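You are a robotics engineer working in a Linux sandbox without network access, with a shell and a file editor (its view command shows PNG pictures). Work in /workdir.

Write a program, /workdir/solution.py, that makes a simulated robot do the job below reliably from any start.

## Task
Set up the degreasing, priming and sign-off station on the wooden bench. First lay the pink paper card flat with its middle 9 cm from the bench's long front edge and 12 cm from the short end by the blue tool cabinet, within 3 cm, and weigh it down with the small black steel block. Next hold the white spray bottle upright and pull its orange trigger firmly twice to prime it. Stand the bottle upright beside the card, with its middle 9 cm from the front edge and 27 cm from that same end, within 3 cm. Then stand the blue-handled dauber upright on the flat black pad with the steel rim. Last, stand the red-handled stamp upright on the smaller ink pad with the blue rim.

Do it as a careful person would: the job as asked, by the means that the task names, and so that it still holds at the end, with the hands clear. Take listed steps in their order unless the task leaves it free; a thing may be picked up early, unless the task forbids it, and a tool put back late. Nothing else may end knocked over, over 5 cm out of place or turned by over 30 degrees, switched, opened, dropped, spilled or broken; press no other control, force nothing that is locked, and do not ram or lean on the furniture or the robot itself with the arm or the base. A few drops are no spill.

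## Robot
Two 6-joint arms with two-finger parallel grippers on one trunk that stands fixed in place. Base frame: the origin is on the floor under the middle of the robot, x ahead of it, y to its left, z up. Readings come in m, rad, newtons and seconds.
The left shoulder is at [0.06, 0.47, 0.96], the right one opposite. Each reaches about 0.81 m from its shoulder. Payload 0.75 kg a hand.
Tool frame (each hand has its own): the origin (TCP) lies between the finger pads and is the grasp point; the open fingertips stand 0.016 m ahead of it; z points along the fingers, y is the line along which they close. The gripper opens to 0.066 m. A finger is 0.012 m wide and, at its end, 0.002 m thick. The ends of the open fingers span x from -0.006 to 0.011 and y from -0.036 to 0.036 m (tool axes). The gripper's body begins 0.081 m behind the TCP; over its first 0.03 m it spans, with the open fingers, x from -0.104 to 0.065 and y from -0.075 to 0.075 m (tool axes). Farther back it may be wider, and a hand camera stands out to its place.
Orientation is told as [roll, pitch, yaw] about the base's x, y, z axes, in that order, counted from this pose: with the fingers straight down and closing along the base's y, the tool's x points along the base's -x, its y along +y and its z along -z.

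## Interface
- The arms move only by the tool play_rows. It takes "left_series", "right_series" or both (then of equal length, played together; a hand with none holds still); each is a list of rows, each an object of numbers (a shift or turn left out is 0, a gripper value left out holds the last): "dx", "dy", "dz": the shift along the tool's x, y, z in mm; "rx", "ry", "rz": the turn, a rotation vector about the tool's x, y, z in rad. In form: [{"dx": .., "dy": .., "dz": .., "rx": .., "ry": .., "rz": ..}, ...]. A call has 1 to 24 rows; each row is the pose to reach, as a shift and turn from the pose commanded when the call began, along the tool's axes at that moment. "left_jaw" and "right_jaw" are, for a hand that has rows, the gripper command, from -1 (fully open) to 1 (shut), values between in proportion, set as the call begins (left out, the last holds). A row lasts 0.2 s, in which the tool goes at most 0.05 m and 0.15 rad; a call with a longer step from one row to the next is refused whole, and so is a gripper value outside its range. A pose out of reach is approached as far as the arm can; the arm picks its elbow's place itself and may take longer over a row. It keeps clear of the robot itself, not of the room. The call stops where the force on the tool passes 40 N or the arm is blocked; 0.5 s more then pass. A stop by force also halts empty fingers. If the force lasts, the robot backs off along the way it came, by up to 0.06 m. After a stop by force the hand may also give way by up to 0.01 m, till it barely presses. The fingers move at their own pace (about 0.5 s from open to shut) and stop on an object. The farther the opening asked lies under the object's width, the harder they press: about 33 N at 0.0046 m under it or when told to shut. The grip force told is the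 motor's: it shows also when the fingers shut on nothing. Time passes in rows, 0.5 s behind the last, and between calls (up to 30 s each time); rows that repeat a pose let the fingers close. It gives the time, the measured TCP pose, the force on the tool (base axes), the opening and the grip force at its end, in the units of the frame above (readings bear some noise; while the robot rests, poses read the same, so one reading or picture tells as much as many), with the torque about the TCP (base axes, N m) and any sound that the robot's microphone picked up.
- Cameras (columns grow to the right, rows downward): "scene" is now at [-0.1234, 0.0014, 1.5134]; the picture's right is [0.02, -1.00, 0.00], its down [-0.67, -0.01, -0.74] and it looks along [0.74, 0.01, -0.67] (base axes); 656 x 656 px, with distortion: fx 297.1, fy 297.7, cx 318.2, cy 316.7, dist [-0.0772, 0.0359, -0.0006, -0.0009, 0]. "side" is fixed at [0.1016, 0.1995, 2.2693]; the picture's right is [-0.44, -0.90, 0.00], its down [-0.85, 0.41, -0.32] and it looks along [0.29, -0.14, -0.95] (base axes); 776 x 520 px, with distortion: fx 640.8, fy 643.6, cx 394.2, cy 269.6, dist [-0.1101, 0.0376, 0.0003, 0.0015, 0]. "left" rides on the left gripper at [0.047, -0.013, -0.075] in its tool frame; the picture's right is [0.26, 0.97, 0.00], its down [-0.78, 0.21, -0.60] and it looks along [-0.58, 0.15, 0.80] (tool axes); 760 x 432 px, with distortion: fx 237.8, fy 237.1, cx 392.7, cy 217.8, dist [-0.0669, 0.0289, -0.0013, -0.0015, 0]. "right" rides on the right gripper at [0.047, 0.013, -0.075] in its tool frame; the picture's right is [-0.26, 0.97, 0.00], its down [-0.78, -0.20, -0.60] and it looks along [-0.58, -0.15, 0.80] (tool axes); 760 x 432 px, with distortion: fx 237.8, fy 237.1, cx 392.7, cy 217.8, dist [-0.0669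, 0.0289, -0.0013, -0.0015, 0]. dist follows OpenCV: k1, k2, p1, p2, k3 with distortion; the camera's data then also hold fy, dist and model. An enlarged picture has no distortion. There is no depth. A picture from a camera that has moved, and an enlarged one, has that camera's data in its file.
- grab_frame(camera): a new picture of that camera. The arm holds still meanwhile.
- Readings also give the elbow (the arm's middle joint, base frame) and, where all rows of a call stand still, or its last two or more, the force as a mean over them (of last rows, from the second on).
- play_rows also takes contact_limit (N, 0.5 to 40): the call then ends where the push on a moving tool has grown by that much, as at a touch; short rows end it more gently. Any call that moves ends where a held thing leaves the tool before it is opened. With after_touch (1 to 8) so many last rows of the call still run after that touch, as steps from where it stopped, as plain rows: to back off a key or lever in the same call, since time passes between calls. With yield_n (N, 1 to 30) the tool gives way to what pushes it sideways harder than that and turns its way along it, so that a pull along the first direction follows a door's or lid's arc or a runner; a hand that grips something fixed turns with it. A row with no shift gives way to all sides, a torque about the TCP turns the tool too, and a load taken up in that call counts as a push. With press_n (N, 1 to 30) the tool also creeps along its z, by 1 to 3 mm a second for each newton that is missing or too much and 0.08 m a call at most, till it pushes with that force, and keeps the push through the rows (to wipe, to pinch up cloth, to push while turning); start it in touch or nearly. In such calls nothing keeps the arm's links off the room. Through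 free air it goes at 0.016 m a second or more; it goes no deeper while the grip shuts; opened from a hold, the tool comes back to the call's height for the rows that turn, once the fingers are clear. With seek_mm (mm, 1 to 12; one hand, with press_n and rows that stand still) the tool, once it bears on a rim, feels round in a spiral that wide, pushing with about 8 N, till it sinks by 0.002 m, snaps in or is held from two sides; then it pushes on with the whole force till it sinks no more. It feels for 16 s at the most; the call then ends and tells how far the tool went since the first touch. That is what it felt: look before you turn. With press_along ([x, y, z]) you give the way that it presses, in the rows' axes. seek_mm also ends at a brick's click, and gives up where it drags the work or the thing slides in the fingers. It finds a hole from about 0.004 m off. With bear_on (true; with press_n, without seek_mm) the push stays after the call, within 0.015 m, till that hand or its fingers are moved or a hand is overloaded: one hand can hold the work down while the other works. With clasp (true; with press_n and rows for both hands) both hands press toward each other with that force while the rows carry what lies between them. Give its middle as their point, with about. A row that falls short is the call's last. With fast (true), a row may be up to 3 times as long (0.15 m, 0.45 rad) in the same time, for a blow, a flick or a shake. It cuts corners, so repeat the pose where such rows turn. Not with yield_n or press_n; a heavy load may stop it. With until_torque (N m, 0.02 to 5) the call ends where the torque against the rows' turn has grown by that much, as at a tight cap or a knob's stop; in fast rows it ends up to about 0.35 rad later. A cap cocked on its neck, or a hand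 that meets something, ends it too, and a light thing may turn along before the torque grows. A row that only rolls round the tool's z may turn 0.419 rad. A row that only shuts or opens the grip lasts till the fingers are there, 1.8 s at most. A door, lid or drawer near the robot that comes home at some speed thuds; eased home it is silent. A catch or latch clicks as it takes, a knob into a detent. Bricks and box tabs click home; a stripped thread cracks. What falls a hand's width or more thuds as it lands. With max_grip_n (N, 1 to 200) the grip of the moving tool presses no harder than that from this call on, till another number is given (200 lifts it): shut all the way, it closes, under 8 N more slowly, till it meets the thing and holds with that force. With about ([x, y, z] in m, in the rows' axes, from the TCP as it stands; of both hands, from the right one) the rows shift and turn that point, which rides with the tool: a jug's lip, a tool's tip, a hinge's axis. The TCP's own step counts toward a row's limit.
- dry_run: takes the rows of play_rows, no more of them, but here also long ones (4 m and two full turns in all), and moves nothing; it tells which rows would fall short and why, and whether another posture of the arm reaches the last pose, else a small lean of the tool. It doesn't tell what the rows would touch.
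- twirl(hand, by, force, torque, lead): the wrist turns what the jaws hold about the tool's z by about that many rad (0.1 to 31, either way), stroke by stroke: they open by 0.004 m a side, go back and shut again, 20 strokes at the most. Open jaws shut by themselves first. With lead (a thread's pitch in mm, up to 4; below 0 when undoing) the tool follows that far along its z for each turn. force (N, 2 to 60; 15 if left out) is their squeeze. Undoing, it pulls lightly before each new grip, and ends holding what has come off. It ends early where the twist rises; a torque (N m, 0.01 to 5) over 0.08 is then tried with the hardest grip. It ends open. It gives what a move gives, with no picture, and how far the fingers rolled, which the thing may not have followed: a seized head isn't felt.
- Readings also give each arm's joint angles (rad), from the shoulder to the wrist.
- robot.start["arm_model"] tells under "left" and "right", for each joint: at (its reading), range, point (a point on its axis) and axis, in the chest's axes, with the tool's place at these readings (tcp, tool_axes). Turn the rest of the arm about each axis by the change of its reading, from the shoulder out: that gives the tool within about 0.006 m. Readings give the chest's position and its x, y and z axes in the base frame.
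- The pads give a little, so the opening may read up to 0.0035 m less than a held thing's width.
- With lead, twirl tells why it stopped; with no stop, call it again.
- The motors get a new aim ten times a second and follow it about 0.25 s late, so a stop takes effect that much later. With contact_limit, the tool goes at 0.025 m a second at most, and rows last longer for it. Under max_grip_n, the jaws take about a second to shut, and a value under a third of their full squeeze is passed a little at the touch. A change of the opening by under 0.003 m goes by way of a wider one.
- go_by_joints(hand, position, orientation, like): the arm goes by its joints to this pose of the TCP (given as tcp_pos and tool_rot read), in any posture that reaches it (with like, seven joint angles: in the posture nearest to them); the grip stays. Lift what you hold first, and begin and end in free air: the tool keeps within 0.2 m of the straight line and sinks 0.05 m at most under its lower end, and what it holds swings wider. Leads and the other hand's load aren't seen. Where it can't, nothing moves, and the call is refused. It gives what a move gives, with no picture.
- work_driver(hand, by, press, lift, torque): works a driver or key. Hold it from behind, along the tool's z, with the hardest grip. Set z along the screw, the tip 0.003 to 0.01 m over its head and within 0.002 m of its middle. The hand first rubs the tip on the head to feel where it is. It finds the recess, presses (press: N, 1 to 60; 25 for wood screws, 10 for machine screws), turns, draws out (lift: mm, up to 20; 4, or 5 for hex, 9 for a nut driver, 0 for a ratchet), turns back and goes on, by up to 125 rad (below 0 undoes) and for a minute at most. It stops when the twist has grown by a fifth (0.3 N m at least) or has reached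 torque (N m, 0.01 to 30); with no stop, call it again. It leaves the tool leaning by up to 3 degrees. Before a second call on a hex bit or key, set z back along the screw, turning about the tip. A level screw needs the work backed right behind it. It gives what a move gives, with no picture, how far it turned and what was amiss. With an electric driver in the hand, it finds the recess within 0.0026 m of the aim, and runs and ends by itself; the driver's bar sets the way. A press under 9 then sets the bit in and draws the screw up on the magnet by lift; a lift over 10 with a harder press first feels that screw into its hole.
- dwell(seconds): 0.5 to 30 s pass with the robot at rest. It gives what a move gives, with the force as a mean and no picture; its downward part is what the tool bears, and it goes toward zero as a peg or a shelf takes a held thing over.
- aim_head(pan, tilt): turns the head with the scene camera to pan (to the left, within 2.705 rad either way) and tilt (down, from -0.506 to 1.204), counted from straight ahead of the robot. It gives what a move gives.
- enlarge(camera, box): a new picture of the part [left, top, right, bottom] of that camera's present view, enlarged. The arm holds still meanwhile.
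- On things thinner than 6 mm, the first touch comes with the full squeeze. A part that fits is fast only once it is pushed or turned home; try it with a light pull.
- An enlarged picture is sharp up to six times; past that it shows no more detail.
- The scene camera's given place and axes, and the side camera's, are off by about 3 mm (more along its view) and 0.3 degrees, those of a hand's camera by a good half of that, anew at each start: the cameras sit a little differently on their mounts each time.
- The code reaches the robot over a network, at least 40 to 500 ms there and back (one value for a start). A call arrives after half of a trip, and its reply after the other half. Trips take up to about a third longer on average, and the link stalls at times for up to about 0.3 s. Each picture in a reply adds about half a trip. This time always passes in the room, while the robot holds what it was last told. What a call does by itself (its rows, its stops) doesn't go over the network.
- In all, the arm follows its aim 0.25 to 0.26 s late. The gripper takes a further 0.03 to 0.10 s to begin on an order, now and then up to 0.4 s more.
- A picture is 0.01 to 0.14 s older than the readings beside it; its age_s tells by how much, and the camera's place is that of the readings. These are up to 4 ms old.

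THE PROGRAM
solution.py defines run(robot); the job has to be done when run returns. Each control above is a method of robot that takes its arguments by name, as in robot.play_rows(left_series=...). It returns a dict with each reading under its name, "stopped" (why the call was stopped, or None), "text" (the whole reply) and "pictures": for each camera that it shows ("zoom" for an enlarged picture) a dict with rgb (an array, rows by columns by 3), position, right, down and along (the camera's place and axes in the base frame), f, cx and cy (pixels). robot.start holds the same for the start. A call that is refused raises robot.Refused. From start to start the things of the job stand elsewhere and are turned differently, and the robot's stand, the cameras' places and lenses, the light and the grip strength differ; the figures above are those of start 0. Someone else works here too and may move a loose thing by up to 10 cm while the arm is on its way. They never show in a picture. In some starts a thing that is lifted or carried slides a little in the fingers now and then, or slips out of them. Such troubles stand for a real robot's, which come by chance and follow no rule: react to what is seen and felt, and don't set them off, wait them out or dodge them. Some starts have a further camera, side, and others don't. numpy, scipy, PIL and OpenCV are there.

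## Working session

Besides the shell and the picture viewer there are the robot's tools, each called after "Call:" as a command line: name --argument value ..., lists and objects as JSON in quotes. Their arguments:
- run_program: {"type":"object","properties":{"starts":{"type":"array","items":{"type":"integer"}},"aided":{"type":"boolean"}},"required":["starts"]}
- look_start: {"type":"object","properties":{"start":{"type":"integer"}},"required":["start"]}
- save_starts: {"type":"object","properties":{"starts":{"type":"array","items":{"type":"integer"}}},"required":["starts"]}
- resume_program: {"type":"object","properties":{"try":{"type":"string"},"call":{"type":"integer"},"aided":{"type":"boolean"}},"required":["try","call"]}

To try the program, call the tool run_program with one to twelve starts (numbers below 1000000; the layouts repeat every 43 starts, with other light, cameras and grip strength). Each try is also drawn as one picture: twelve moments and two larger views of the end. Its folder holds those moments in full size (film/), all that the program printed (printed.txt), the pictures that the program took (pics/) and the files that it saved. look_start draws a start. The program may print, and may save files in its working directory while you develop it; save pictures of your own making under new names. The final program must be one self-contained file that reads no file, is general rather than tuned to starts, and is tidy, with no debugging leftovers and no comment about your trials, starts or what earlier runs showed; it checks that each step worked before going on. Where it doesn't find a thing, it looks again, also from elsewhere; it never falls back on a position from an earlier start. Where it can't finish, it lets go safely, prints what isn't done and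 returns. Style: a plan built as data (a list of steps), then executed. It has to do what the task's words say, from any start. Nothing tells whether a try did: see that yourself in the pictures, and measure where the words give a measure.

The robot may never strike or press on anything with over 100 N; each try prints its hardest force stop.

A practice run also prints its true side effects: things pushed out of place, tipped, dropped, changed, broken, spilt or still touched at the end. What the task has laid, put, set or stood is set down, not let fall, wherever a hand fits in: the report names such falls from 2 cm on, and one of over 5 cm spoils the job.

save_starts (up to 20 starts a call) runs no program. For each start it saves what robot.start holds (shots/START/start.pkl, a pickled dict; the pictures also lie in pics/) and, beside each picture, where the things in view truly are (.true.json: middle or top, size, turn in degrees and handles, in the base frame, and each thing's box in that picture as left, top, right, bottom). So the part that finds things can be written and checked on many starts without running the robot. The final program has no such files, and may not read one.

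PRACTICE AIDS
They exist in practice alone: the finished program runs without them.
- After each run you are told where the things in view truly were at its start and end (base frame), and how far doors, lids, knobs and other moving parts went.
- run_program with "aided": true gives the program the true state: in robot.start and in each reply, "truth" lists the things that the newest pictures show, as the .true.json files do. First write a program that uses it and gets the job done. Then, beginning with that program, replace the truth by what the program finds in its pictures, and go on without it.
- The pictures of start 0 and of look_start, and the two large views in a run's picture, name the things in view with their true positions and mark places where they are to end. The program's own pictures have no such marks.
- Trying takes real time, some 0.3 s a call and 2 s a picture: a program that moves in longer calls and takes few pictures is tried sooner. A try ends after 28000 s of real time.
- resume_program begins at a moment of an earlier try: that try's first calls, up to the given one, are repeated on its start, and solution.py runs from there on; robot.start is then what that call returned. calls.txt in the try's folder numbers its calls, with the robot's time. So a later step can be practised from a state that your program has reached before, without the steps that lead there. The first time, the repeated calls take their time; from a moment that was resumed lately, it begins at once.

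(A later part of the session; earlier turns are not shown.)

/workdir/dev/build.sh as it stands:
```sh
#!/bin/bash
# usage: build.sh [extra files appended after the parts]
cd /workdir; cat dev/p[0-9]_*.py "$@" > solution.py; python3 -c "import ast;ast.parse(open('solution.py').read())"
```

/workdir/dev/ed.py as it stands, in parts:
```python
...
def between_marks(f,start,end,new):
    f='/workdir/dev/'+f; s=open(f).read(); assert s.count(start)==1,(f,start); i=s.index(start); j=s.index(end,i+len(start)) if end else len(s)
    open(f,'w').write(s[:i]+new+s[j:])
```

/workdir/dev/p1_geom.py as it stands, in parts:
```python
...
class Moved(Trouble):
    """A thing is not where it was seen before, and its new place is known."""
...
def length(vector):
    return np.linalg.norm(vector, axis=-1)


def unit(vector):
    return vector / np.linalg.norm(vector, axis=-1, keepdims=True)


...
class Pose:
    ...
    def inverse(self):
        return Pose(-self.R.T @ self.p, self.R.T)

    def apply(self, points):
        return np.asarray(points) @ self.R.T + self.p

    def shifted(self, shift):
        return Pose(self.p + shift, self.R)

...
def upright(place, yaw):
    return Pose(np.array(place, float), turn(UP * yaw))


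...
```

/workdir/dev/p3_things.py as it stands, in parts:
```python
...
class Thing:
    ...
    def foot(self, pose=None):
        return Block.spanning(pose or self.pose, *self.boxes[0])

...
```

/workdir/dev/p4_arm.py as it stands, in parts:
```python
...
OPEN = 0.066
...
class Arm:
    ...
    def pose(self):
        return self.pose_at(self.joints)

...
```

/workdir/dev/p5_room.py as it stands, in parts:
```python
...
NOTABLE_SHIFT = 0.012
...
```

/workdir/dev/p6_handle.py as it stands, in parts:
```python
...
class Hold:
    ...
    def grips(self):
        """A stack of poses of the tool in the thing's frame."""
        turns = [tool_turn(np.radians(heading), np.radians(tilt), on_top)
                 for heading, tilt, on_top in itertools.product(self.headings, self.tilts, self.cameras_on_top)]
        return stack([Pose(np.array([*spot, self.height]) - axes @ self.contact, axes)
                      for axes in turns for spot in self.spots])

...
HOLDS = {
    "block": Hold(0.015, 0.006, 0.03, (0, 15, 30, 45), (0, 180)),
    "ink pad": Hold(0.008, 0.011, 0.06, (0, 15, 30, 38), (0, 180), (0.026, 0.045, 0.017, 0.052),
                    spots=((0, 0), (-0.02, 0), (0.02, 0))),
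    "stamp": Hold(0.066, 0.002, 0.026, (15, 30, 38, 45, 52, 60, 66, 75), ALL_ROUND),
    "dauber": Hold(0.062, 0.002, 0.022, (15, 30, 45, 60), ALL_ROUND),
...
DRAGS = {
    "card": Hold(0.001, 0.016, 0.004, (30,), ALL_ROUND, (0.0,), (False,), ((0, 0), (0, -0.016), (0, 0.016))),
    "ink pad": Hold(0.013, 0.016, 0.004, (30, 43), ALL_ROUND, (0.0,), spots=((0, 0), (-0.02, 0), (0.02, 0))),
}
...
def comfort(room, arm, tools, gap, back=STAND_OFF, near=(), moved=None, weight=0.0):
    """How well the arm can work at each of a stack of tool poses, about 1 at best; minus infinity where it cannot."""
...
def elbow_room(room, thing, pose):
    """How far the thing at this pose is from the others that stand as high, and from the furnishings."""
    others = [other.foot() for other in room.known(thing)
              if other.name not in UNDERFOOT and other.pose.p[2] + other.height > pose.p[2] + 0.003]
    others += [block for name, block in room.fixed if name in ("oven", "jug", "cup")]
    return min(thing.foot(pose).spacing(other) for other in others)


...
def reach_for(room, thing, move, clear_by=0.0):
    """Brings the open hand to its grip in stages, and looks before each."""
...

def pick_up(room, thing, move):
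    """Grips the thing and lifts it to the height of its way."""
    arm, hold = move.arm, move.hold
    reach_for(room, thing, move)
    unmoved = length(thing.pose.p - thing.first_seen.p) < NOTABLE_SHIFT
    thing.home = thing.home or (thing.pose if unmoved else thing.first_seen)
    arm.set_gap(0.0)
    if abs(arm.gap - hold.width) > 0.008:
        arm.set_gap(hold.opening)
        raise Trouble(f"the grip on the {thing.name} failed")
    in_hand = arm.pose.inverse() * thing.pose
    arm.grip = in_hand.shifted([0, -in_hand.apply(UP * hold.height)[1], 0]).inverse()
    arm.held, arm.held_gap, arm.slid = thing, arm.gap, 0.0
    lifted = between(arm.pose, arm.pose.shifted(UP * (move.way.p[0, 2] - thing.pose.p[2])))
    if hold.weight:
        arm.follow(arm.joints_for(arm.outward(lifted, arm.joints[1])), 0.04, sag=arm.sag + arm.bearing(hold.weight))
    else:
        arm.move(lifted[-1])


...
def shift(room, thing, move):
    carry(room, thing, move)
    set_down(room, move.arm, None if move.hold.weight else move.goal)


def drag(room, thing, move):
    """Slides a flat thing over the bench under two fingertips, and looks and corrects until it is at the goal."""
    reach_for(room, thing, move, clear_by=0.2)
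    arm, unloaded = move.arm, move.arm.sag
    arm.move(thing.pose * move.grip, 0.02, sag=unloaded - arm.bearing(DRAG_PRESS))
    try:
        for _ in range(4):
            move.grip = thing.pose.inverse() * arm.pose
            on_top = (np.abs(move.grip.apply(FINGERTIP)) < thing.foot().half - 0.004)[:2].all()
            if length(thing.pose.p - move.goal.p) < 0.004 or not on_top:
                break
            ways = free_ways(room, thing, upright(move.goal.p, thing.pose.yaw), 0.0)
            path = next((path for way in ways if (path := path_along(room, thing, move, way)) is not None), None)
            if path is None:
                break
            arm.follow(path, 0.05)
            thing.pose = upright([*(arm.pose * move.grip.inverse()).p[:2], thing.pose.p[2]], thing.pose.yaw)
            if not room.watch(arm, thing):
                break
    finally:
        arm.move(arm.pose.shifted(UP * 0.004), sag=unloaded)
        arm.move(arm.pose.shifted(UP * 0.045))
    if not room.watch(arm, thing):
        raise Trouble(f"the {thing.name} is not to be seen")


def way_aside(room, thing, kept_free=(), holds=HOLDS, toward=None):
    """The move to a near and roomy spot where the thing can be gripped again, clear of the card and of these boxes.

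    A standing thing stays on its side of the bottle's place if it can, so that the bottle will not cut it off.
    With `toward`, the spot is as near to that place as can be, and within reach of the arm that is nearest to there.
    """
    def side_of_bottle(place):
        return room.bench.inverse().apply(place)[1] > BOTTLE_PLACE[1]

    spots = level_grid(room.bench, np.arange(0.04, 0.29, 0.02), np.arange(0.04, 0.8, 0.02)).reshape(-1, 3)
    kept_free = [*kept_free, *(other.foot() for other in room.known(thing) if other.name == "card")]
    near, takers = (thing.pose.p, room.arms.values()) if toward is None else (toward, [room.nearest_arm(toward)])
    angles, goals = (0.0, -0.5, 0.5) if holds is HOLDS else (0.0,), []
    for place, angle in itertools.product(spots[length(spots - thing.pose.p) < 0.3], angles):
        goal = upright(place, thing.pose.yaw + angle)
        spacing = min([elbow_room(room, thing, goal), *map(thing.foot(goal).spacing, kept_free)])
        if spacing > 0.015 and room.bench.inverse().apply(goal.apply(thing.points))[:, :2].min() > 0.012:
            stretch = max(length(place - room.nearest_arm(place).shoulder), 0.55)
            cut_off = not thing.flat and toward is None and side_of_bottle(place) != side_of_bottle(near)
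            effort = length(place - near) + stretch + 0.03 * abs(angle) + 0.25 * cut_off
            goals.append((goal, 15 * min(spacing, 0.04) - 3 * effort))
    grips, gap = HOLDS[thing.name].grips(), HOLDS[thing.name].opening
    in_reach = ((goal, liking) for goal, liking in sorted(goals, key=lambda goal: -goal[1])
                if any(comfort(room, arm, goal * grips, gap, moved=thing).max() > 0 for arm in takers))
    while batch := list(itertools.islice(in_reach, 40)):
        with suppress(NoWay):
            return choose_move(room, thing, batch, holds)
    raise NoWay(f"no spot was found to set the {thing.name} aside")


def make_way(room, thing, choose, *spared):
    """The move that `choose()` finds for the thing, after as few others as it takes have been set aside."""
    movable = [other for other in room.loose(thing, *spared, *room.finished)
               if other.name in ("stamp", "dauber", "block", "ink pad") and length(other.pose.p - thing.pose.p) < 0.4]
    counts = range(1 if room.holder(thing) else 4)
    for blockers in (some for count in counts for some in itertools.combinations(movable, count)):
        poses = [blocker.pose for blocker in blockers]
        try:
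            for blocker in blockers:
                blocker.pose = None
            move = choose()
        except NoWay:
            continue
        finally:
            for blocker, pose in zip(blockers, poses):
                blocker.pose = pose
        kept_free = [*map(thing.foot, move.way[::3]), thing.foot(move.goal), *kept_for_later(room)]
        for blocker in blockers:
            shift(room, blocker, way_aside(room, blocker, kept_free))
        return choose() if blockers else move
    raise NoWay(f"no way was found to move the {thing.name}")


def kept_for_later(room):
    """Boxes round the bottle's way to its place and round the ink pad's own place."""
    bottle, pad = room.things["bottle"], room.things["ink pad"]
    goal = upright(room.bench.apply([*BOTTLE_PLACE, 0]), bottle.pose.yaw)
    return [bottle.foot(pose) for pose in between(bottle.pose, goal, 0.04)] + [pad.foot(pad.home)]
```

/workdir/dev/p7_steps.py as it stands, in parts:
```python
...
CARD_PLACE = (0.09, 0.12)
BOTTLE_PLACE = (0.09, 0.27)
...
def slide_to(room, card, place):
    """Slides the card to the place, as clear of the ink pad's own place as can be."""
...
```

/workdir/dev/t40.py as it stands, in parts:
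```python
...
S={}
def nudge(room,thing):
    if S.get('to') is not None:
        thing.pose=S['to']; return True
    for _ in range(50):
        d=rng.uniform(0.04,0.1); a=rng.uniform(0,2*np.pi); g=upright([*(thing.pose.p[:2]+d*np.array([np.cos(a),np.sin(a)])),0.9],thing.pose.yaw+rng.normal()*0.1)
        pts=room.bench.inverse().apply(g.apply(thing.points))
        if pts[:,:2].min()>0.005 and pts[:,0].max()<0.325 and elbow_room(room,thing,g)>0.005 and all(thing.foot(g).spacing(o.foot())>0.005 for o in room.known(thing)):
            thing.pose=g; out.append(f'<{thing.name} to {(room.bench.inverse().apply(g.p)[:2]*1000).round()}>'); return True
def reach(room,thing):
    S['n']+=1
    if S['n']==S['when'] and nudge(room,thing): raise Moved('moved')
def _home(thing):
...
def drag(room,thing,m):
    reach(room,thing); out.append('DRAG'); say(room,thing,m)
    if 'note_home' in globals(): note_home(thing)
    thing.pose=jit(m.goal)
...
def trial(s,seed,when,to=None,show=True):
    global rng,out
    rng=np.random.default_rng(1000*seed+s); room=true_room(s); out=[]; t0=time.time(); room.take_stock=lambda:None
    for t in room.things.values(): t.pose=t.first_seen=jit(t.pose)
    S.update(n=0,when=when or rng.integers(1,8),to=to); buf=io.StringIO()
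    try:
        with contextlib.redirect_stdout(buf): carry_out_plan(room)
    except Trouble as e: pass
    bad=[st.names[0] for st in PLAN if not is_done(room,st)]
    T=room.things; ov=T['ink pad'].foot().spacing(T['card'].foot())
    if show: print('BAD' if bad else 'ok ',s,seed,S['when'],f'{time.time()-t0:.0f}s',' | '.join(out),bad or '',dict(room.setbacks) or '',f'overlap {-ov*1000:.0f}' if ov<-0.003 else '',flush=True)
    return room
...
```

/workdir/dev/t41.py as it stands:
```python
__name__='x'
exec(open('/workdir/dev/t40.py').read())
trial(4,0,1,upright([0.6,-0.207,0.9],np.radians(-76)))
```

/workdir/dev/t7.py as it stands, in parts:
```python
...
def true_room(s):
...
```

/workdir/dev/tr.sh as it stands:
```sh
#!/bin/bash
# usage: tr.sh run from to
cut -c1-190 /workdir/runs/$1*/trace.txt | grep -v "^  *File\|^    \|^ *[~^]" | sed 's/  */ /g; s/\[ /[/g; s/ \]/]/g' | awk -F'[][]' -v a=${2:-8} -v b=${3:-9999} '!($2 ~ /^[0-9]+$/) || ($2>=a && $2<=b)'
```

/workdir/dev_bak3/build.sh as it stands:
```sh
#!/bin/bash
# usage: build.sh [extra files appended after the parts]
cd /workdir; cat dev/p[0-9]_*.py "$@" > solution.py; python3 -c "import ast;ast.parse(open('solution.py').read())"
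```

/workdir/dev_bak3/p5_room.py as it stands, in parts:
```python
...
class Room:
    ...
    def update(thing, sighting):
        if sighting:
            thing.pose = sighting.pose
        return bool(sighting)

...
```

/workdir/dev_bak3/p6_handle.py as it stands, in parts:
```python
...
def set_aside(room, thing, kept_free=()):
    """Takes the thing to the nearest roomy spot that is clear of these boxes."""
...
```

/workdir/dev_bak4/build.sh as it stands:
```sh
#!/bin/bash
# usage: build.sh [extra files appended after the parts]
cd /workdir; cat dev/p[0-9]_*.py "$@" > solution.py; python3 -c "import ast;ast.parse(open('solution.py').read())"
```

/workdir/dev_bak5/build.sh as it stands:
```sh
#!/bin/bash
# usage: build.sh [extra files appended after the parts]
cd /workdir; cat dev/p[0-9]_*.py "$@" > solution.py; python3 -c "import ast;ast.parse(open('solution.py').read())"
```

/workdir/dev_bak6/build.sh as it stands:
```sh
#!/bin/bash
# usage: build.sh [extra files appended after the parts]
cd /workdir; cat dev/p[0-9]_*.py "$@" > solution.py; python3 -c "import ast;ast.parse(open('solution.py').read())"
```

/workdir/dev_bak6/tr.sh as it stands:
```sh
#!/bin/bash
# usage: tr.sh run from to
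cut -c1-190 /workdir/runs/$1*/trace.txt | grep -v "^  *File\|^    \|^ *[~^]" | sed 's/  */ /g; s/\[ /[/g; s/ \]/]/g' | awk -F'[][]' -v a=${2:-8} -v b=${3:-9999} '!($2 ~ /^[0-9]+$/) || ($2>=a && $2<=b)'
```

```bash
cd /workdir; cat dev/ed.py; python3 - <<'EOF'
def sub(f,a,b):
    s=open(f).read(); assert s.count(a)==1,(f,a,s.count(a)); open(f,'w').write(s.replace(a,b))
f='dev/p6_handle.py'
sub(f,'''def pick_up(room, thing, move):
    """Grips the thing and lifts it to the height of its way."""
    arm, hold = move.arm, move.hold
    reach_for(room, thing, move)
    unmoved = length(thing.pose.p - thing.first_seen.p) < NOTABLE_SHIFT
    thing.home = thing.home or (thing.pose if unmoved else thing.first_seen)
''','''def note_home(thing):
    """Notes where a thing that is about to be moved belongs."""
    unmoved = length(thing.pose.p - thing.first_seen.p) < NOTABLE_SHIFT
    thing.home = thing.home or (thing.pose if unmoved else thing.first_seen)


def pick_up(room, thing, move):
    """Grips the thing and lifts it to the height of its way."""
    arm, hold = move.arm, move.hold
    reach_for(room, thing, move)
    note_home(thing)
''')
sub(f,'''    reach_for(room, thing, move, clear_by=0.2)
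''','''    reach_for(room, thing, move, clear_by=0.2)
    note_home(thing)
''')
sub(f,'''def make_way(room, thing, choose, *spared):''','''def set_aside(room, thing, kept_free):
    """Lifts the thing out of these boxes. A flat one that cannot be gripped where it lies is dragged out of them."""
    try:
        handle, move = shift, way_aside(room, thing, kept_free)
    except NoWay:
        if thing.name not in DRAGS:
            raise
        handle, move = drag, way_aside(room, thing, kept_free, DRAGS)
    handle(room, thing, move)


def make_way(room, thing, choose, *spared):''')
sub(f,'''            shift(room, blocker, way_aside(room, blocker, kept_free))
''','''            set_aside(room, blocker, kept_free)
''')
EOF
time python3 dev/t41.py; grep -h "ink pad" runs/021_start5/trace.txt runs/022_start6/trace.txt runs/025_start135/trace.txt runs/029_start124/trace.txt runs/030_start147/trace.txt 2>/dev/null | grep "search\|TROUBLE\|DONE" | cut -c1-200
```

```text
def sub(f,a,b):
    f='/workdir/dev/'+f; s=open(f).read(); assert s.count(a)==1,(f,s.count(a),a); open(f,'w').write(s.replace(a,b))
def between_marks(f,start,end,new):
    f='/workdir/dev/'+f; s=open(f).read(); assert s.count(start)==1,(f,start); i=s.index(start); j=s.index(end,i+len(start)) if end else len(s)
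    open(f,'w').write(s[:i]+new+s[j:])
BAD 4 0 1 10s  ['card', 'block', 'bottle', 'bottle', 'dauber', 'stamp'] {'no spot was found to set the ink pad aside': 4} 
[13] TROUBLE the right hand does not see the ink pad
[89]   search ink pad head [ 674.3 -126.5  900. ] true (array([ 668., -126.,  907.]), 0)
[89] TROUBLE the ink pad is not where it was
[89] TROUBLE no way was found to move the ink pad
[94] TROUBLE no way was found to move the ink pad
[98] TROUBLE no way was found to move the ink pad
[102] TROUBLE no way was found to move the ink pad
[79]   search ink pad head [604.6  -5.9 900. ] true (array([593.,  -4., 907.]), 0)
[79] TROUBLE the ink pad is not where it was
[79] TROUBLE no way was found to move the ink pad
[85] TROUBLE no way was found to move the ink pad
[89] TROUBLE no way was found to move the ink pad
[93] TROUBLE no way was found to move the ink pad
[195] DONE True {'stamp': [215.0, 301.0], 'ink pad': [213.0, 296.0]}
[60] TROUBLE the ink pad is not where it was
[67] TROUBLE the ink pad is not where it was
[102] DONE True {'ink pad': [97.0, 175.0]}
[205] DONE True {'stamp': [97.0, 179.0], 'ink pad': [97.0, 175.0]}
[16]   search ink pad head [ 647.5 -196.6  900. ] true (array([ 641., -198.,  907.]), 0)
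[16] TROUBLE the ink pad is not where it was
[145] DONE True {'stamp': [208.0, 148.0], 'ink pad': [211.0, 150.0]}
[31] TROUBLE the ink pad is not where it was
[46] TROUBLE the ink pad is not where it was
[167] DONE True {'stamp': [268.0, 136.0], 'ink pad': [274.0, 137.0]}
real	0m11.254s
user	0m11.288s
sys	0m0.161s
```

```bash
cd /workdir; cat > dev/t42.py <<'EOF'
__name__='x'
exec(open('/workdir/dev/t40.py').read())
room=true_room(4); T=room.things; pad=T['ink pad']; pad.pose=upright([0.6,-0.207,0.9],np.radians(-76)); out=[]
B=room.bench.inverse()
for n,t in T.items(): print(n,(B.apply(t.pose.p)*1000).round()[:2],round(np.degrees(t.pose.yaw)))
for nm,H in (('hold',HOLDS),('drag',DRAGS)):
    h=H['ink pad']; g=h.grips()
    for arm in room.arms.values():
        c=comfort(room,arm,pad.pose*g,h.opening,near=['ink pad']); ok=np.isfinite(c)
        z=(pad.pose*g).R[ok]
        print(nm,arm.side,ok.sum(),'of',len(c),sorted({(round(np.degrees(np.arctan2(r[1,2],r[0,2]))),round(np.degrees(np.arccos(-r[2,2])))) for r in z})[:30])
orig=way_aside
def way_aside(room,thing,kept_free=(),holds=HOLDS,toward=None):
    print('way_aside',thing.name,holds is HOLDS,len(kept_free))
    global KF; KF=kept_free
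    return orig(room,thing,kept_free,holds,toward)
try: slide_to(room,T['card'],CARD_PLACE)
except Trouble as e: print(e)
# map of spots
for x in np.arange(0.28,0.03,-0.02):
    row=''
    for y in np.arange(0.5,0.03,-0.02):
        goal=upright(room.bench.apply([x,y,0]),pad.pose.yaw)
        sp=min([elbow_room(room,pad,goal),*map(pad.foot(goal).spacing,[*KF,T['card'].foot()])])
        if sp<=0.015: row+='.'; continue
        g=HOLDS['ink pad'].grips(); r=any(comfort(room,a,goal*g,OPEN,moved=pad).max()>0 for a in room.arms.values())
        row+='G' if r else 'o'
    print(f'{x:.2f}',row)
EOF
python3 dev/t42.py
```

```text
card [ 68. 267.] -180
bottle [119. 382.] -90
stamp [291.  37.] -128
dauber [ 47. 649.] -64
ink pad [170. 143.] -76
primer pad [130. 576.] -93
block [50. 30.] -180
hold left 0 of 48 []
hold right 0 of 48 []
drag left 0 of 432 []
drag right 114 of 432 [(-46, 30), (-46, 43), (-36, 30), (-36, 43), (-26, 30), (-26, 43), (-16, 30), (-16, 43), (-6, 30), (-6, 43), (4, 30), (4, 43), (14, 30), (14, 43), (24, 30), (24, 43), (34, 30), (44, 30), (54, 30), (64, 30), (64, 43), (74, 30), (74, 43), (84, 30), (84, 43), (94, 30), (94, 43)]
way_aside ink pad True 13
way_aside ink pad False 13
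no spot was found to set the ink pad aside
0.28 ........................
0.26 ..ooooooooooooooooo.....
0.24 ..ooooooooooooooo.......
0.22 ..ooooooooooo...........
0.20 ..ooo......oo..........o
0.18 ........................
0.16 ........................
0.14 ........................
0.12 ........................
0.10 ........................
0.08 ........................
0.06 ........................
0.04 G.......................
```

```bash
cd /workdir; ls runs/029_start124 | grep -v look; for r in 029_start124 030_start147 026_start124; do echo == $r; bash dev/tr.sh $r | grep "STEP\|DONE\|TROUBLE\|choose\|search" | cut -c1-170 | head -24; done; cat > dev/t43.py <<'EOF'
__name__='x'
exec(open('/workdir/dev/t40.py').read())
for s in (38,18,33,6,4,5):
    room=true_room(s); p=room.things['ink pad'].pose; print(s,room.bench.p,p.p,(room.bench.inverse().apply(p.p)*1000).round(),round(np.degrees(p.yaw)))
EOF
python3 dev/t43.py; python3 dev/mont.py 2>&1 | head -3; cat dev/mont.py; ls runs/040_start221/pics | grep png | head -24 | tr '\n' ' '
```

```text
calls.txt
film
film.png
pics
printed.txt
solution.py
trace.txt
== 029_start124
[16] search ink pad head [647.5 -196.6 900.] true (array([641., -198., 907.]), 0)
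[16] TROUBLE the ink pad is not where it was
[16] STEP lay the card at its place
[16] choose card right head 30 tilt 30 top False turn 0 goal [78. 132.1 0.] lift 0.0 0.1
[33] DONE True {'card': [78.0, 132.0]}
[33] STEP weigh the card down with the block
[33] choose block right head -6 tilt 30 top True turn 7 goal [77.9 131.6 1.] lift 26.0 0.8
[53] DONE True {'card': [78.0, 132.0], 'block': [82.0, 132.0]}
[53] STEP hold the bottle upright and pull its trigger twice
[53] choose bottle left head -61 tilt 90 top True turn 0 goal [90.2 278. 0.] lift 24.0 0.4
[94] DONE True {'bottle': [90.0, 279.0]}
[94] STEP stand the bottle beside the card
[98] DONE True {'bottle': [88.0, 272.0]}
[98] STEP stand the dauber on the primer pad
[98] choose dauber left head -72 tilt 45 top True turn -5 goal [76.4 519.6 19.] lift 26.0 1.3
[120] DONE True {'dauber': [74.0, 515.0], 'primer pad': [76.0, 520.0]}
[120] STEP stand the stamp on the ink pad
[120] choose stamp right head 76 tilt 52 top True turn -31 goal [208. 149.1 13.] lift 26.0 6.4
[145] DONE True {'stamp': [208.0, 148.0], 'ink pad': [211.0, 150.0]}
== 030_start147
[16] search card head [496.7 -253. 900.] true (array([496., -255., 901.]), 0)
[16] TROUBLE the card is not where it was
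[16] STEP lay the card at its place
[16] choose card right head 0 tilt 30 top False turn 0 goal [90. 120. 0.] lift 0.0 0.4
[31] TROUBLE the ink pad is not where it was
[31] STEP weigh the card down with the block
[31] choose block right head -85 tilt 30 top True turn 25 goal [88.3 120. 1.] lift 26.0 0.9
[46] TROUBLE the ink pad is not where it was
[46] STEP weigh the card down with the block
[46] choose block right head -59 tilt 30 top True turn 0 goal [88.3 120. 1.] lift 26.0 0.4
[54] DONE True {'card': [88.0, 120.0], 'block': [90.0, 120.0]}
[54] STEP hold the bottle upright and pull its trigger twice
[54] choose bottle left head -69 tilt 90 top True turn 0 goal [93.9 342.5 0.] lift 24.0 0.5
[91] DONE True {'bottle': [91.0, 342.0]}
[91] STEP stand the bottle beside the card
[95] choose bottle right head 85 tilt 90 top True turn 10 goal [90. 270. 0.] lift 24.0 1.7
[109] choose bottle right head 89 tilt 89 top True turn 10 goal [99.8 280. 0.] lift 24.0 3.5
[116] DONE True {'bottle': [95.0, 280.0]}
[116] STEP stand the dauber on the primer pad
[116] choose dauber left head -3 tilt 30 top True turn 3 goal [78.3 504.3 19.] lift 26.0 1.3
[142] DONE True {'dauber': [80.0, 502.0], 'primer pad': [78.0, 504.0]}
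[142] STEP stand the stamp on the ink pad
[142] choose stamp right head -41 tilt 45 top True turn 43 goal [265.3 136.8 13.] lift 26.0 2.3
[167] DONE True {'stamp': [268.0, 136.0], 'ink pad': [274.0, 137.0]}
== 026_start124
[16] search ink pad head [492.8 -201.8 900.] true (array([485., -203., 907.]), 0)
[16] TROUBLE the ink pad is not where it was
[16] STEP lay the card at its place
[16] choose card NONE [] 0.0
[16] choose card NONE ['stamp'] 0.0
[16] choose card right head 30 tilt 30 top False turn 0 goal [83.7 126.4 0.] lift 0.0 0.2
[16] choose ink pad right head 17 tilt 30 top True turn -29 goal [220. 160. 0.] lift 26.0 0.2
[40] choose card right head 30 tilt 30 top False turn 0 goal [83.7 126.4 0.] lift 0.0 0.1
[56] DONE True {'card': [84.0, 124.0]}
[56] STEP weigh the card down with the block
[56] choose block right head -2 tilt 30 top True turn 2 goal [83.9 108.1 1.] lift 26.0 0.6
[78] DONE True {'card': [84.0, 124.0], 'block': [87.0, 107.0]}
[78] STEP put the ink pad back, if it was in the way
[78] choose ink pad right head -11 tilt 30 top True turn 7 goal [50.8 185.4 0.] lift 26.0 0.5
[98] TROUBLE the block is not where it was
[105] STEP weigh the card down with the block
[105] choose block right head -6 tilt 30 top True turn -54 goal [95.2 112.7 1.] lift 26.0 0.4
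[109] TROUBLE the block is not where it was
[109] STEP hold the bottle upright and pull its trigger twice
[109] choose bottle left head -61 tilt 90 top True turn 0 goal [90.2 278. 0.] lift 24.0 0.3
[150] DONE True {'bottle': [90.0, 280.0]}
[150] STEP stand the bottle beside the card
[154] DONE True {'bottle': [84.0, 287.0]}
[154] STEP stand the dauber on the primer pad
38 [ 0.43 -0.35  0.9 ] [ 0.542 -0.2    0.9  ] [112. 150.   0.] 17
18 [ 0.38 -0.45  0.9 ] [ 0.657 -0.312  0.9  ] [277. 138.   0.] -48
33 [ 0.33 -0.35  0.9 ] [ 0.54  -0.094  0.9  ] [210. 256.   0.] -147
6 [ 0.38 -0.3   0.9 ] [ 0.478 -0.165  0.9  ] [ 98. 135.   0.] -140
4 [ 0.43 -0.35  0.9 ] [ 0.548 -0.237  0.9  ] [118. 113.   0.] -78
5 [ 0.43 -0.4   0.9 ] [ 0.55  -0.285  0.9  ] [120. 115.   0.] 73
Traceback (most recent call last):
  File "/workdir/dev/mont.py", line 2, in <module>
    out,cols,w=sys.argv[1],int(sys.argv[2]),int(sys.argv[3])
import sys,cv2,numpy as np
out,cols,w=sys.argv[1],int(sys.argv[2]),int(sys.argv[3])
ims=[cv2.imread(f) for f in sys.argv[4:]]
names=sys.argv[4:]
ims=[cv2.resize(i,(w,int(i.shape[0]*w/i.shape[1])),interpolation=cv2.INTER_AREA if w<i.shape[1] else cv2.INTER_CUBIC) for i in ims]
for i,n in zip(ims,names): cv2.putText(i,n.split('/')[-1][:-4],(4,14),0,0.45,(0,255,255),1)
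rows=[]
for k in range(0,len(ims),cols):
    r=ims[k:k+cols]; h=max(i.shape[0] for i in r)
    r=[np.vstack([i,np.zeros((h-i.shape[0],w,3),np.uint8)]) for i in r]+[np.zeros((h,w,3),np.uint8)]*(cols-len(r))
    rows.append(np.hstack(r))
cv2.imwrite(out,np.vstack(rows))
000_left.png 000_right.png 000_scene.png 000_side.png 004_zoom.png 005_zoom.png 007_zoom.png 008_zoom.png 009_zoom.png 010_right.png 013_right.png 016_right.png 018_right.png 019_zoom.png 023_right.png 026_right.png 028_right.png 033_right.png 036_right.png 039_right.png 040_zoom.png 047_right.png 048_zoom.png 053_right.png 
```

```bash
cd /workdir; python3 - <<'EOF'
exec(open('dev/ed.py').read())
between_marks('p6_handle.py','def set_aside(','def make_way(','''def set_aside(room, thing, kept_free):
    """Lifts the thing out of these boxes. A flat one is first dragged to where it can be gripped, if need be."""
    try:
        move = way_aside(room, thing, kept_free)
    except NoWay:
        if thing.name not in DRAGS:
            raise
        drag(room, thing, way_aside(room, thing, holds=DRAGS))
        move = way_aside(room, thing, kept_free)
    shift(room, thing, move)


''')
EOF
time python3 dev/t41.py
export OMP_NUM_THREADS=1 OPENBLAS_NUM_THREADS=1; (timeout 500 python3 dev/t40.py 2:14 1 4 5 6 38 > /tmp/mc_a.txt 2>&1 &) ; timeout 500 python3 dev/t40.py 14:26 0 4 5 6 38 > /tmp/mc_b.txt 2>&1; sleep 5; cut -c1-3 /tmp/mc_a.txt /tmp/mc_b.txt | sort | uniq -c; grep -h "BAD\|{" /tmp/mc_a.txt /tmp/mc_b.txt | cut -c1-520
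```

```text
ok  4 0 1 9s DRAG | ink  r h4 t30T (140,140) | ink  r h104 t38T (200,260) | DRAG | card r h24 t30b (73,120) | bloc r h0 t0b (55,122) | ink  r h75 t38T (159,114) | bott l h-70 t90T (90,278) | daub l h50 t45T (135,572) | stam r h38 t60T (161,114)   overlap 5
     94 ok 
ok  4 2 1 10s <ink pad to [156. 155.]> | DRAG | ink  r h7 t30T (120,120) | ink  r h-64 t38T (220,120) | DRAG | card r h21 t30b (73,120) | bloc r h2 t30T (56,121) | ink  r h-39 t38T (158,112) | bott l h-63 t90T (90,278) | daub l h59 t30T (128,575) | stam r h33 t60T (158,109)  {'no spot was found to set the ink pad aside': 1} overlap 28
ok  4 3 1 11s <ink pad to [173. 131.]> | DRAG | ink  r h1 t30T (140,120) | DRAG | ink  r h93 t43T (120,120) | ink  r h113 t38T (200,160) | DRAG | card r h-3 t30b (73,120) | bloc r h1 t30T (61,118) | ink  r h81 t38T (157,114) | bott l h-67 t90T (90,278) | daub l h-53 t45T (130,575) | stam r h42 t60T (158,113)  {'no spot was found to set the ink pad aside': 1} overlap 13
ok  38 8 1 9s <ink pad to [194. 150.]> | DRAG | ink  r h-21 t30T (180,160) | ink  r h24 t30b (220,120) | DRAG | card r h30 t30b (78,132) | bloc r h1 t30T (70,119) | ink  r h54 t30b (112,190) | bott l h-66 t90T (80,288) | daub l h25 t30T (83,518) | stam r h43 t52T (112,191)  {'no spot was found to set the ink pad aside': 1} overlap 9
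ok  4 16 1 9s <ink pad to [169. 127.]> | DRAG | ink  r h1 t30T (140,120) | ink  r h112 t30T (200,60) | DRAG | card r h0 t30b (73,120) | bloc r h-1 t15T (58,121) | ink  r h82 t30T (156,112) | bott l h-69 t90T (90,278) | daub l h58 t30T (125,572) | stam r h41 t60T (158,114)  {'no spot was found to set the ink pad aside': 1} overlap 13
real	0m9.318s
user	0m9.277s
sys	0m0.244s
```

```bash
cd /workdir; python3 - <<'EOF'
exec(open('dev/ed.py').read())
sub('p6_handle.py','''        return room.bench.inverse().apply(place)[1] > BOTTLE_PLACE[1]

''','''        return room.bench.inverse().apply(place)[1] > BOTTLE_PLACE[1]

    def can_grip(arm, goal):
        spare_reach = unit(goal.p - arm.shoulder) * [1, 1, 0] * (0.0 if holds is HOLDS else 0.015)
        return comfort(room, arm, goal.shifted(spare_reach) * grips, gap, moved=thing).max() > 0

''')
sub('p6_handle.py','''                if any(comfort(room, arm, goal * grips, gap, moved=thing).max() > 0 for arm in takers))''','''                if any(can_grip(arm, goal) for arm in takers))''')
EOF
python3 dev/t41.py
cat > dev/t44.py <<'EOF'
__name__='x'
exec(open('/workdir/dev/t40.py').read())
SAME_SETBACKS=1
room=trial(9,1,0); T=room.things; st=T['stamp']; B=room.bench.inverse(); print(room.bench.p)
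for n,t in T.items(): print(n,(B.apply(t.pose.p)*1000).round()[:2],round(np.degrees(t.pose.yaw)))
h=HOLDS['stamp']; g=h.grips()
for moved in (None,T['bottle']):
  for arm in room.arms.values():
    c=comfort(room,arm,st.pose*g,h.opening,near=['stamp'],moved=moved); ok=np.isfinite(c); z=(st.pose*g).R[ok]
    print(moved and moved.name,arm.side,ok.sum(),sorted({(round(np.degrees(np.arctan2(r[1,2],r[0,2]))),round(np.degrees(np.arccos(-r[2,2])))) for r in z})[:30])
EOF
export OMP_NUM_THREADS=1 OPENBLAS_NUM_THREADS=1; (timeout 300 python3 dev/t40.py 2:17 1 4 38 > /tmp/mc_a.txt 2>&1 &) ; python3 dev/t44.py; sleep 200;  cut -c1-3 /tmp/mc_a.txt | sort | uniq -c; grep -h "BAD\|{" /tmp/mc_a.txt | cut -c1-520
```

```text
ok  4 0 1 8s DRAG | ink  r h4 t30T (140,140) | ink  r h104 t38T (200,260) | DRAG | card r h24 t30b (73,120) | bloc r h0 t0b (55,122) | ink  r h75 t38T (159,114) | bott l h-70 t90T (90,278) | daub l h50 t45T (135,572) | stam r h38 t60T (161,114)   overlap 5
BAD 9 1 7 26s stam r h-52 t52T (200,180) | DRAG | card r h-18 t30b (84,126) | bloc r h0 t0b (85,124) | bott l h-77 t90T (73,339) | bott r h83 t90T (90,270) | daub l h62 t30T (71,588) | <stamp to [199. 275.]> ['stamp'] {'no spot was found to set the stamp aside': 1} 
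[ 0.38 -0.45  0.9 ]
card [ 85. 124.] -175
bottle [ 92. 270.] -82
stamp [199. 275.] 94
dauber [ 72. 589.] 124
ink pad [178.  41.] -74
primer pad [ 71. 588.] -53
block [ 86. 128.] -178
None left 0 []
None right 0 []
bottle left 0 []
bottle right 88 [(-36, 38), (-36, 45), (-36, 52), (-36, 60), (-26, 30), (-26, 38), (-26, 45), (-26, 52), (-26, 60), (-16, 30), (-16, 38), (-16, 45), (-16, 52), (-16, 60), (-6, 30), (-6, 38), (-6, 45), (-6, 52), (-6, 60), (4, 15), (4, 30), (4, 38), (4, 45), (4, 52), (4, 60), (14, 15), (14, 30), (14, 38), (14, 45), (14, 52)]
     30 ok 
ok  4 2 1 9s <ink pad to [156. 155.]> | DRAG | ink  r h7 t30T (100,140) | ink  r h116 t38T (200,180) | DRAG | card r h21 t30b (73,120) | bloc r h2 t30T (56,121) | ink  r h84 t38T (158,112) | bott l h-63 t90T (90,278) | daub l h59 t30T (128,575) | stam r h33 t60T (158,109)  {'no spot was found to set the ink pad aside': 1} overlap 9
ok  4 3 1 9s <ink pad to [173. 131.]> | DRAG | ink  r h1 t30T (120,120) | ink  r h113 t38T (200,160) | DRAG | card r h-13 t30b (73,120) | bloc r h1 t15T (54,117) | ink  r h84 t30T (157,114) | bott l h-67 t90T (90,278) | daub l h47 t60T (130,575) | stam r h32 t60T (158,117)  {'no spot was found to set the ink pad aside': 1} overlap 7
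ok  38 8 1 9s <ink pad to [194. 150.]> | DRAG | ink  r h-21 t30T (180,160) | ink  r h24 t30b (220,120) | DRAG | card r h30 t30b (78,132) | bloc r h1 t30T (70,119) | ink  r h54 t30b (112,190) | bott l h-66 t90T (80,288) | daub l h25 t30T (83,518) | stam r h43 t52T (112,191)  {'no spot was found to set the ink pad aside': 1} overlap 9
```

```bash
cd /workdir; python3 - <<'EOF'
exec(open('dev/ed.py').read())
between_marks('p6_handle.py','def set_aside(','def make_way(','''def set_aside(room, thing, kept_free):
    """Lifts the thing out of these boxes. A flat one is first dragged to where it can be gripped, if need be."""
    def choose():
        return way_aside(room, thing, [*kept_free, *kept_for_later(room)])

    try:
        move = choose()
    except NoWay:
        if thing.name not in DRAGS:
            raise
        drag(room, thing, way_aside(room, thing, holds=DRAGS))
        move = choose()
    shift(room, thing, move)


''')
sub('p6_handle.py','''        kept_free = [*map(thing.foot, move.way[::3]), thing.foot(move.goal), *kept_for_later(room)]
        for blocker in blockers:
            set_aside(room, blocker, kept_free)
''','''        for blocker in blockers:
            set_aside(room, blocker, [*map(thing.foot, move.way[::3]), thing.foot(move.goal)])
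''')
s=open('dev/t40.py').read()
s=s.replace("""    if S['n']==S['when'] and nudge(room,thing): raise Moved('moved')""","""    if S['when']==-1 and thing.name=='stamp' and room.pulls and not S.get('did'):
        S['did']=True
        if nudge(room,room.things[rng.choice(['stamp','ink pad'])]): raise Moved('moved')
    if S['when']==-2 and thing.name=='dauber' and room.pulls and not S.get('did'):
        S['did']=True
        if nudge(room,room.things[rng.choice(['dauber','primer pad'])]): raise Moved('moved')
    if S['n']==S['when'] and nudge(room,thing): raise Moved('moved')""").replace("S.update(n=0,","S.update(did=False,n=0,")
open('dev/t40.py','w').write(s)
EOF
export OMP_NUM_THREADS=1 OPENBLAS_NUM_THREADS=1; (python3 dev/t40.py 2:4 1 4 38; python3 dev/t40.py 8:9 1 38) | cut -c1-330
nohup sh -c 'python3 dev/t40.py 30:33 0; python3 dev/t40.py 40:41 -2' > /tmp/mc_a.txt 2>&1 &
nohup python3 dev/t40.py 33:36 -1 > /tmp/mc_b.txt 2>&1 &
sleep 480; cut -c1-3 /tmp/mc_a.txt /tmp/mc_b.txt | sort | uniq -c
```

```text
ok  4 2 1 8s <ink pad to [156. 155.]> | DRAG | ink  r h7 t30T (100,140) | ink  r h116 t38T (200,180) | DRAG | card r h1 t30b (78,108) | bloc r h2 t30T (61,109) | ink  r h84 t38T (158,112) | bott l h-63 t90T (90,278) | daub l h39 t60T (128,575) | stam r h33 t52T (158,109)   overlap 15
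ok  38 2 1 6s <ink pad to [ 68. 129.]> | ink  r h9 t30T (240,200) | DRAG | card r h25 t30b (90,137) | bloc r h-3 t30T (76,139) | ink  r h13 t38b (142,176) | bott l h-70 t90T (90,278) | daub l h-74 t45T (85,518) | stam r h36 t38T (142,177)   overlap 39
ok  4 3 1 7s <ink pad to [173. 131.]> | DRAG | ink  r h1 t30T (120,120) | ink  r h113 t38T (200,160) | DRAG | card r h7 t30b (73,120) | bloc r h0 t0b (54,117) | ink  r h84 t38T (157,114) | bott l h-67 t90T (90,278) | daub l h37 t60T (130,575) | stam r h32 t52T (158,117)   overlap 7
ok  38 3 1 6s <ink pad to [ 76. 173.]> | ink  r h17 t30T (220,160) | DRAG | card r h29 t30b (84,126) | bloc r h-2 t30T (73,116) | ink  r h-8 t30T (115,189) | bott l h-69 t90T (80,288) | daub l h-75 t45T (82,513) | stam r h36 t38T (115,192)   overlap 9
ok  38 8 1 8s <ink pad to [194. 150.]> | DRAG | ink  r h-21 t30T (180,160) | ink  r h24 t30b (220,120) | DRAG | card r h30 t30b (78,132) | bloc r h1 t30T (70,119) | ink  r h54 t30b (112,190) | bott l h-66 t90T (80,288) | daub l h-75 t45T (83,518) | stam r h33 t38T (112,191)   overlap 9
      2 BAD
    144 ok 
```

```bash
cd /workdir; bash dev/build.sh; md5sum solution.py; diff <(cat dev_bak9/p[0-9]_*.py) solution.py | head -80; grep -h "BAD" /tmp/mc_a.txt /tmp/mc_b.txt | cut -c1-420
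```

```text
7e8b144d34dfd7c5d44b1416b4f79dec  solution.py
1508a1509,1514
> def note_home(thing):
>     """Notes where a thing that is about to be moved belongs."""
>     unmoved = length(thing.pose.p - thing.first_seen.p) < NOTABLE_SHIFT
>     thing.home = thing.home or (thing.pose if unmoved else thing.first_seen)
> 
> 
1513,1514c1519
<     unmoved = length(thing.pose.p - thing.first_seen.p) < NOTABLE_SHIFT
<     thing.home = thing.home or (thing.pose if unmoved else thing.first_seen)
---
>     note_home(thing)
1582a1588
>     note_home(thing)
1614a1621,1624
>     def can_grip(arm, goal):
>         spare_reach = unit(goal.p - arm.shoulder) * [1, 1, 0] * (0.0 if holds is HOLDS else 0.015)
>         return comfort(room, arm, goal.shifted(spare_reach) * grips, gap, moved=thing).max() > 0
> 
1629c1639
<                 if any(comfort(room, arm, goal * grips, gap, moved=thing).max() > 0 for arm in takers))
---
>                 if any(can_grip(arm, goal) for arm in takers))
1635a1646,1660
> def set_aside(room, thing, kept_free):
>     """Lifts the thing out of these boxes. A flat one is first dragged to where it can be gripped, if need be."""
>     def choose():
>         return way_aside(room, thing, [*kept_free, *kept_for_later(room)])
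> 
>     try:
>         move = choose()
>     except NoWay:
>         if thing.name not in DRAGS:
>             raise
>         drag(room, thing, way_aside(room, thing, holds=DRAGS))
>         move = choose()
>     shift(room, thing, move)
> 
> 
1652d1676
<         kept_free = [*map(thing.foot, move.way[::3]), thing.foot(move.goal), *kept_for_later(room)]
1654c1678
<             shift(room, blocker, way_aside(room, blocker, kept_free))
---
>             set_aside(room, blocker, [*map(thing.foot, move.way[::3]), thing.foot(move.goal)])
BAD 24 33 -1 26s DRAG | card r h10 t30b (90,120) | bloc r h-4 t30T (91,117) | bott l h-71 t90T (90,278) | daub l h75 t45T (97,525) | <stamp to [221. 258.]> ['stamp'] {'no spot was found to set the stamp aside': 4} 
BAD 9 34 -1 80s stam r h-50 t52T (200,180) | DRAG | card r h-19 t30b (84,126) | bloc r h0 t0b (85,130) | bott l h-77 t90T (73,338) | bott r h85 t90T (90,270) | daub l h60 t45T (72,591) | <stamp to [174. 234.]> ['stamp'] {'no spot was found to set the stamp aside': 4} 
```

Call:
run_program --starts '[219]' --aided false

```text
start 219: the program ran to its end; ended at 245 s after 136 calls; force stops 0; side effects: none; picture: runs/041_start219/film.png
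truly, at the start (base frame, m): index card middle [0.498, -0.083, 0.901], turned 180.0 degrees; fitting bench top top [0.78, 0.85, 0.9], turned -90.0 degrees; setting block middle [0.48, -0.32, 0.912], turned 180.0 degrees; spray bottle middle [0.549, 0.03, 1.035], turned 90.0 degrees; spray bottle trigger middle [0.549, -0.006, 1.125], turned to -0.0 degrees (shut 0.0, open 20.0); primer dauber middle [0.477, 0.299, 0.942], turned -64.0 degrees; primer pad middle [0.56, 0.226, 0.909], turned -93.0 degrees; rubber stamp middle [0.721, -0.313, 0.939], turned -128.0 degrees; ink pad middle [0.548, -0.237, 0.907], turned -78.0 degrees; plastic cup middle [0.55, 0.56, 0.95], turned 180.0 degrees; kitchen scale tare button middle [0.514, 0.725, 0.919], slid to -0.0 (shut 0.0, open 0.002); adhesive nozzle middle [0.69, 0.505, 0.93], turned 180.0 degrees; adhesive nozzle middle [0.72, 0.585, 0.93], turned 180.0 degrees; sponge middle [0.75, 0.4, 0.916]; measuring jug middle [0.73, 0.24, 0.972], turned 20.0 degrees; kitchen scale middle [0.6, 0.78, 0.909], turned -90.0 degrees
truly, at the end (base frame, m): index card middle [0.52, -0.231, 0.901], turned -180.0 degrees; fitting bench top top [0.78, 0.85, 0.9], turned -90.0 degrees; setting block middle [0.523, -0.229, 0.915], turned -178.0 degrees; spray bottle middle [0.524, -0.079, 1.035], turned 91.0 degrees; spray bottle trigger middle [0.525, -0.115, 1.125], turned to -0.0 degrees (shut 0.0, open 20.0); primer dauber middle [0.556, 0.223, 0.961], turned -88.0 degrees; primer pad middle [0.56, 0.226, 0.909], turned -93.0 degrees; rubber stamp middle [0.634, -0.281, 0.953], turned -74.0 degrees; ink pad middle [0.634, -0.282, 0.907], turned -73.0 degrees; plastic cup middle [0.55, 0.56, 0.95], turned 180.0 degrees; kitchen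 scale tare button middle [0.514, 0.725, 0.919], slid to -0.0 (shut 0.0, open 0.002)
truly, parts that move: spray bottle trigger turns from 0 (shut) to 20 (open) degrees: -0 at the start, -0 to 20 on the way, -0 at the end; kitchen scale tare button slides from 0 (shut) to 2 (open) mm: -0 at the start, -0 to -0 on the way, -0 at the end; warming oven door turns from 0 (shut) to 110 (open) degrees: 0 at the start, 0 to 0 on the way, 0 at the end; warming oven heat dial turns from 0 (shut) to 270 (open) degrees: -0 at the start, -0 to -0 on the way, -0 at the end; right fitting bench drawer slides from 0 (shut) to 465 (open) mm: 0 at the start, 0 to 0 on the way, 0 at the end
Planning anew: the ink pad is not where it was.
Setback: the stamp slipped out of the hand.
Setback: the right arm was stopped: stopped in row 1 (right hand): the held thing left the tool; the commanded pose is now the measured one.
All steps are done.
```

```bash
cd /workdir; for f in dev/x5.py dev/x6.py dev/x7.py; do echo "== $f"; cat $f; done; cat runs/041_start219/calls.txt | tail -45 | tr '\n' ';'
```

```text
== dev/x5.py

def turns(place, step=15): return [(upright(place,np.radians(a)),0.0) for a in range(0,360,step)]
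def snap(room,arm,tag=''):
    view=room.link.picture(arm.side); read=view.pose*arm.mount.inverse()
    view=view.covered([read.apply(h) for h in finger_hulls(arm.gap)]); view.pose=arm.pose*arm.mount; view.wood=arm.wood
    rm=room; L=room.arms['left']
    th={n:(t.pose.p,t.pose.R) for n,t in rm.things.items() if t.pose}
    if L.held: th['bottle']=(L.held_pose.p,L.held_pose.R)
    pickle.dump(dict(view=view.__dict__|{'pose':(view.pose.p,view.pose.R)},side=arm.side,tool=(arm.pose.p,arm.pose.R),gap=arm.gap,held=None,grip=None,bench=(rm.bench.p,rm.bench.R),things=th,truth=dict(_G['truth'])),open(f"look{_G['n']:03d}.pkl",'wb'))
    tr=[t for t in _G['last'].get('truth') or [] if 'bottle' in t['name']]
    note('snap',tag,[(t.get('centre'),t.get('tilt'),t.get('now'),t.get('foot_top_z')) for t in tr])
    return view
SH=np.eye(6)[:3]*0.001
def run(robot):
    room=Room(robot); T=room.things
    try:
        room.survey()
        th=T['bottle']; arm=room.arms['left']; R=room.arms['right']
        m=pick_up(room,th,lambda:choose_move(room,th,turns(room.bench.apply([.09,.28,0])),[arm]))
        sag0=arm.sag; note('rates',arm.rates(arm.joints)[2],arm.joints); P=arm.pose
        up=lambda pose: arm.trace(arm.outward(between(arm.pose,pose),arm.joints[1]),-0.08)[1:]
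        arm.follow(up(P.shifted(UP*0.02)),0.04,sag=sag0+6*arm.GIVE*arm.rates(arm.joints)[2])
        b=arm.held_pose; note('held',mm(b.p),np.degrees(b.lean))
        push=Pose(np.array([.044,0,.208]),tool_turn(np.pi,np.radians(85),True))*Pose(-FINGERTIP)
        back=lambda d: b*push*Pose(np.array([0,0,d]))
        room.travel(R,R.joints_for([back(-.08)])[0])
        v=room.look(R) or snap(room,R)
        R.move(back(-.04)); v=room.look(R)
        R.set_gap(0.004)
        for d in (-.02,-.008):
            v=snap(room,R); s=Silhouette(v,th,b,room.bench,[]); nb=s.climb(b,SH,(4,2,1,0.5))[1]; note('align',mm(nb.p-b.p),s.sighting(nb).fit); b=nb
            R.move(back(d),within=0.002)
        snap(room,R); L0=arm.pose.p
        for d in (0,5,10,15,20,25,30,-8):
            R.move(back(d/1000),speed=0.03); note('   left',mm(arm.pose.p-L0),arm.force); snap(room,R,d)
        R.play(R.line_to(back(.025)),speed=0.08); note(_G['last']['text'][-300:]); snap(room,R)
        R.move(back(-.05)); snap(room,R); room.park(R)
        g=m.goal
        arm.follow(up(g.shifted(UP*.02)*arm.grip),0.08); snap(room,arm)
        arm.follow(up(g.shifted(UP*-.004)*arm.grip),0.03,sag=sag0); snap(room,arm); let_go(room,arm); look_at(room,arm,th); room.park(arm)
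    except Exception:
        note(traceback.format_exc()); print(traceback.format_exc()[-300:])
== dev/x6.py

def run(robot):
    room=Room(robot); T=room.things
    try:
        room.survey()
        R=room.arms['right']
        pad=T['ink pad']; arm=R
        Rt=tool_turn(0.2,np.radians(30),False)
        tip=lambda h: Pose(pad.pose.p+[0,0,h+.014],Rt)*Pose(-FINGERTIP)
        arm.set_gap(0.045)
        room.travel(arm,arm.joints_for([tip(0.06)])[0]); look_at(room,arm,pad)
        arm.move(tip(0.02),within=0.003); look_at(room,arm,pad)
        arm.move(tip(0.002),speed=0.02); o=dict(press_n=3,press_along=(arm.pose.R.T@-UP).tolist())
        room.link.call('play_rows',right_series=[{}]*4,**o)
        d=np.array([.075,0.05,0])
        arm.move(arm.pose.shifted(d),speed=0.04,**o); pad.pose=pad.pose.shifted(d*.9)
        arm.move(arm.pose.shifted(UP*0.04),within=0.01); look_at(room,arm,pad); room.park(arm)
    except Exception:
        note(traceback.format_exc()); print(traceback.format_exc()[-300:])
== dev/x7.py

def _away(room, stamp):
    place = room.bench.apply([0.18, 0.36, 0])
    shift(room, stamp, choose_move(room, stamp, goals_about(place, stamp.pose.yaw + np.array([-.5, 0, .5]), (0.01, 0.02))))
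    _G['away'] = True
_st = Step("test: stamp away", _away, lambda room, stamp: _G.get('away', False), ("stamp",)); _wrap(_st)
PLAN.insert(3, _st)
92 158.9 s enlarge;93 161.1 s play_rows;94 166.9 s play_rows;95 171.7 s play_rows;96 172.1 s grab_frame;97 175.8 s play_rows;98 176.2 s grab_frame;99 179.2 s play_rows;100 179.6 s grab_frame;101 182.8 s play_rows;102 184.0 s play_rows;103 185.6 s play_rows;104 185.9 s grab_frame;105 189.1 s play_rows;106 189.5 s grab_frame;107 192.4 s play_rows;108 192.7 s grab_frame;109 195.2 s play_rows;110 197.2 s play_rows;111 198.4 s play_rows;112 200.4 s play_rows;113 200.8 s grab_frame;114 208.3 s play_rows;115 211.9 s play_rows;116 213.3 s play_rows;117 218.4 s play_rows;118 218.8 s grab_frame;119 222.0 s play_rows;120 222.3 s grab_frame;121 224.8 s play_rows;122 225.2 s grab_frame;123 227.3 s play_rows;124 228.7 s play_rows;125 230.3 s play_rows;126 230.6 s grab_frame;127 233.0 s play_rows;128 233.3 s grab_frame;129 235.9 s play_rows;130 237.0 s play_rows;131 238.8 s play_rows;132 243.1 s play_rows;133 243.4 s enlarge;134 243.8 s enlarge;135 244.3 s enlarge;136 244.8 s enlarge;
```

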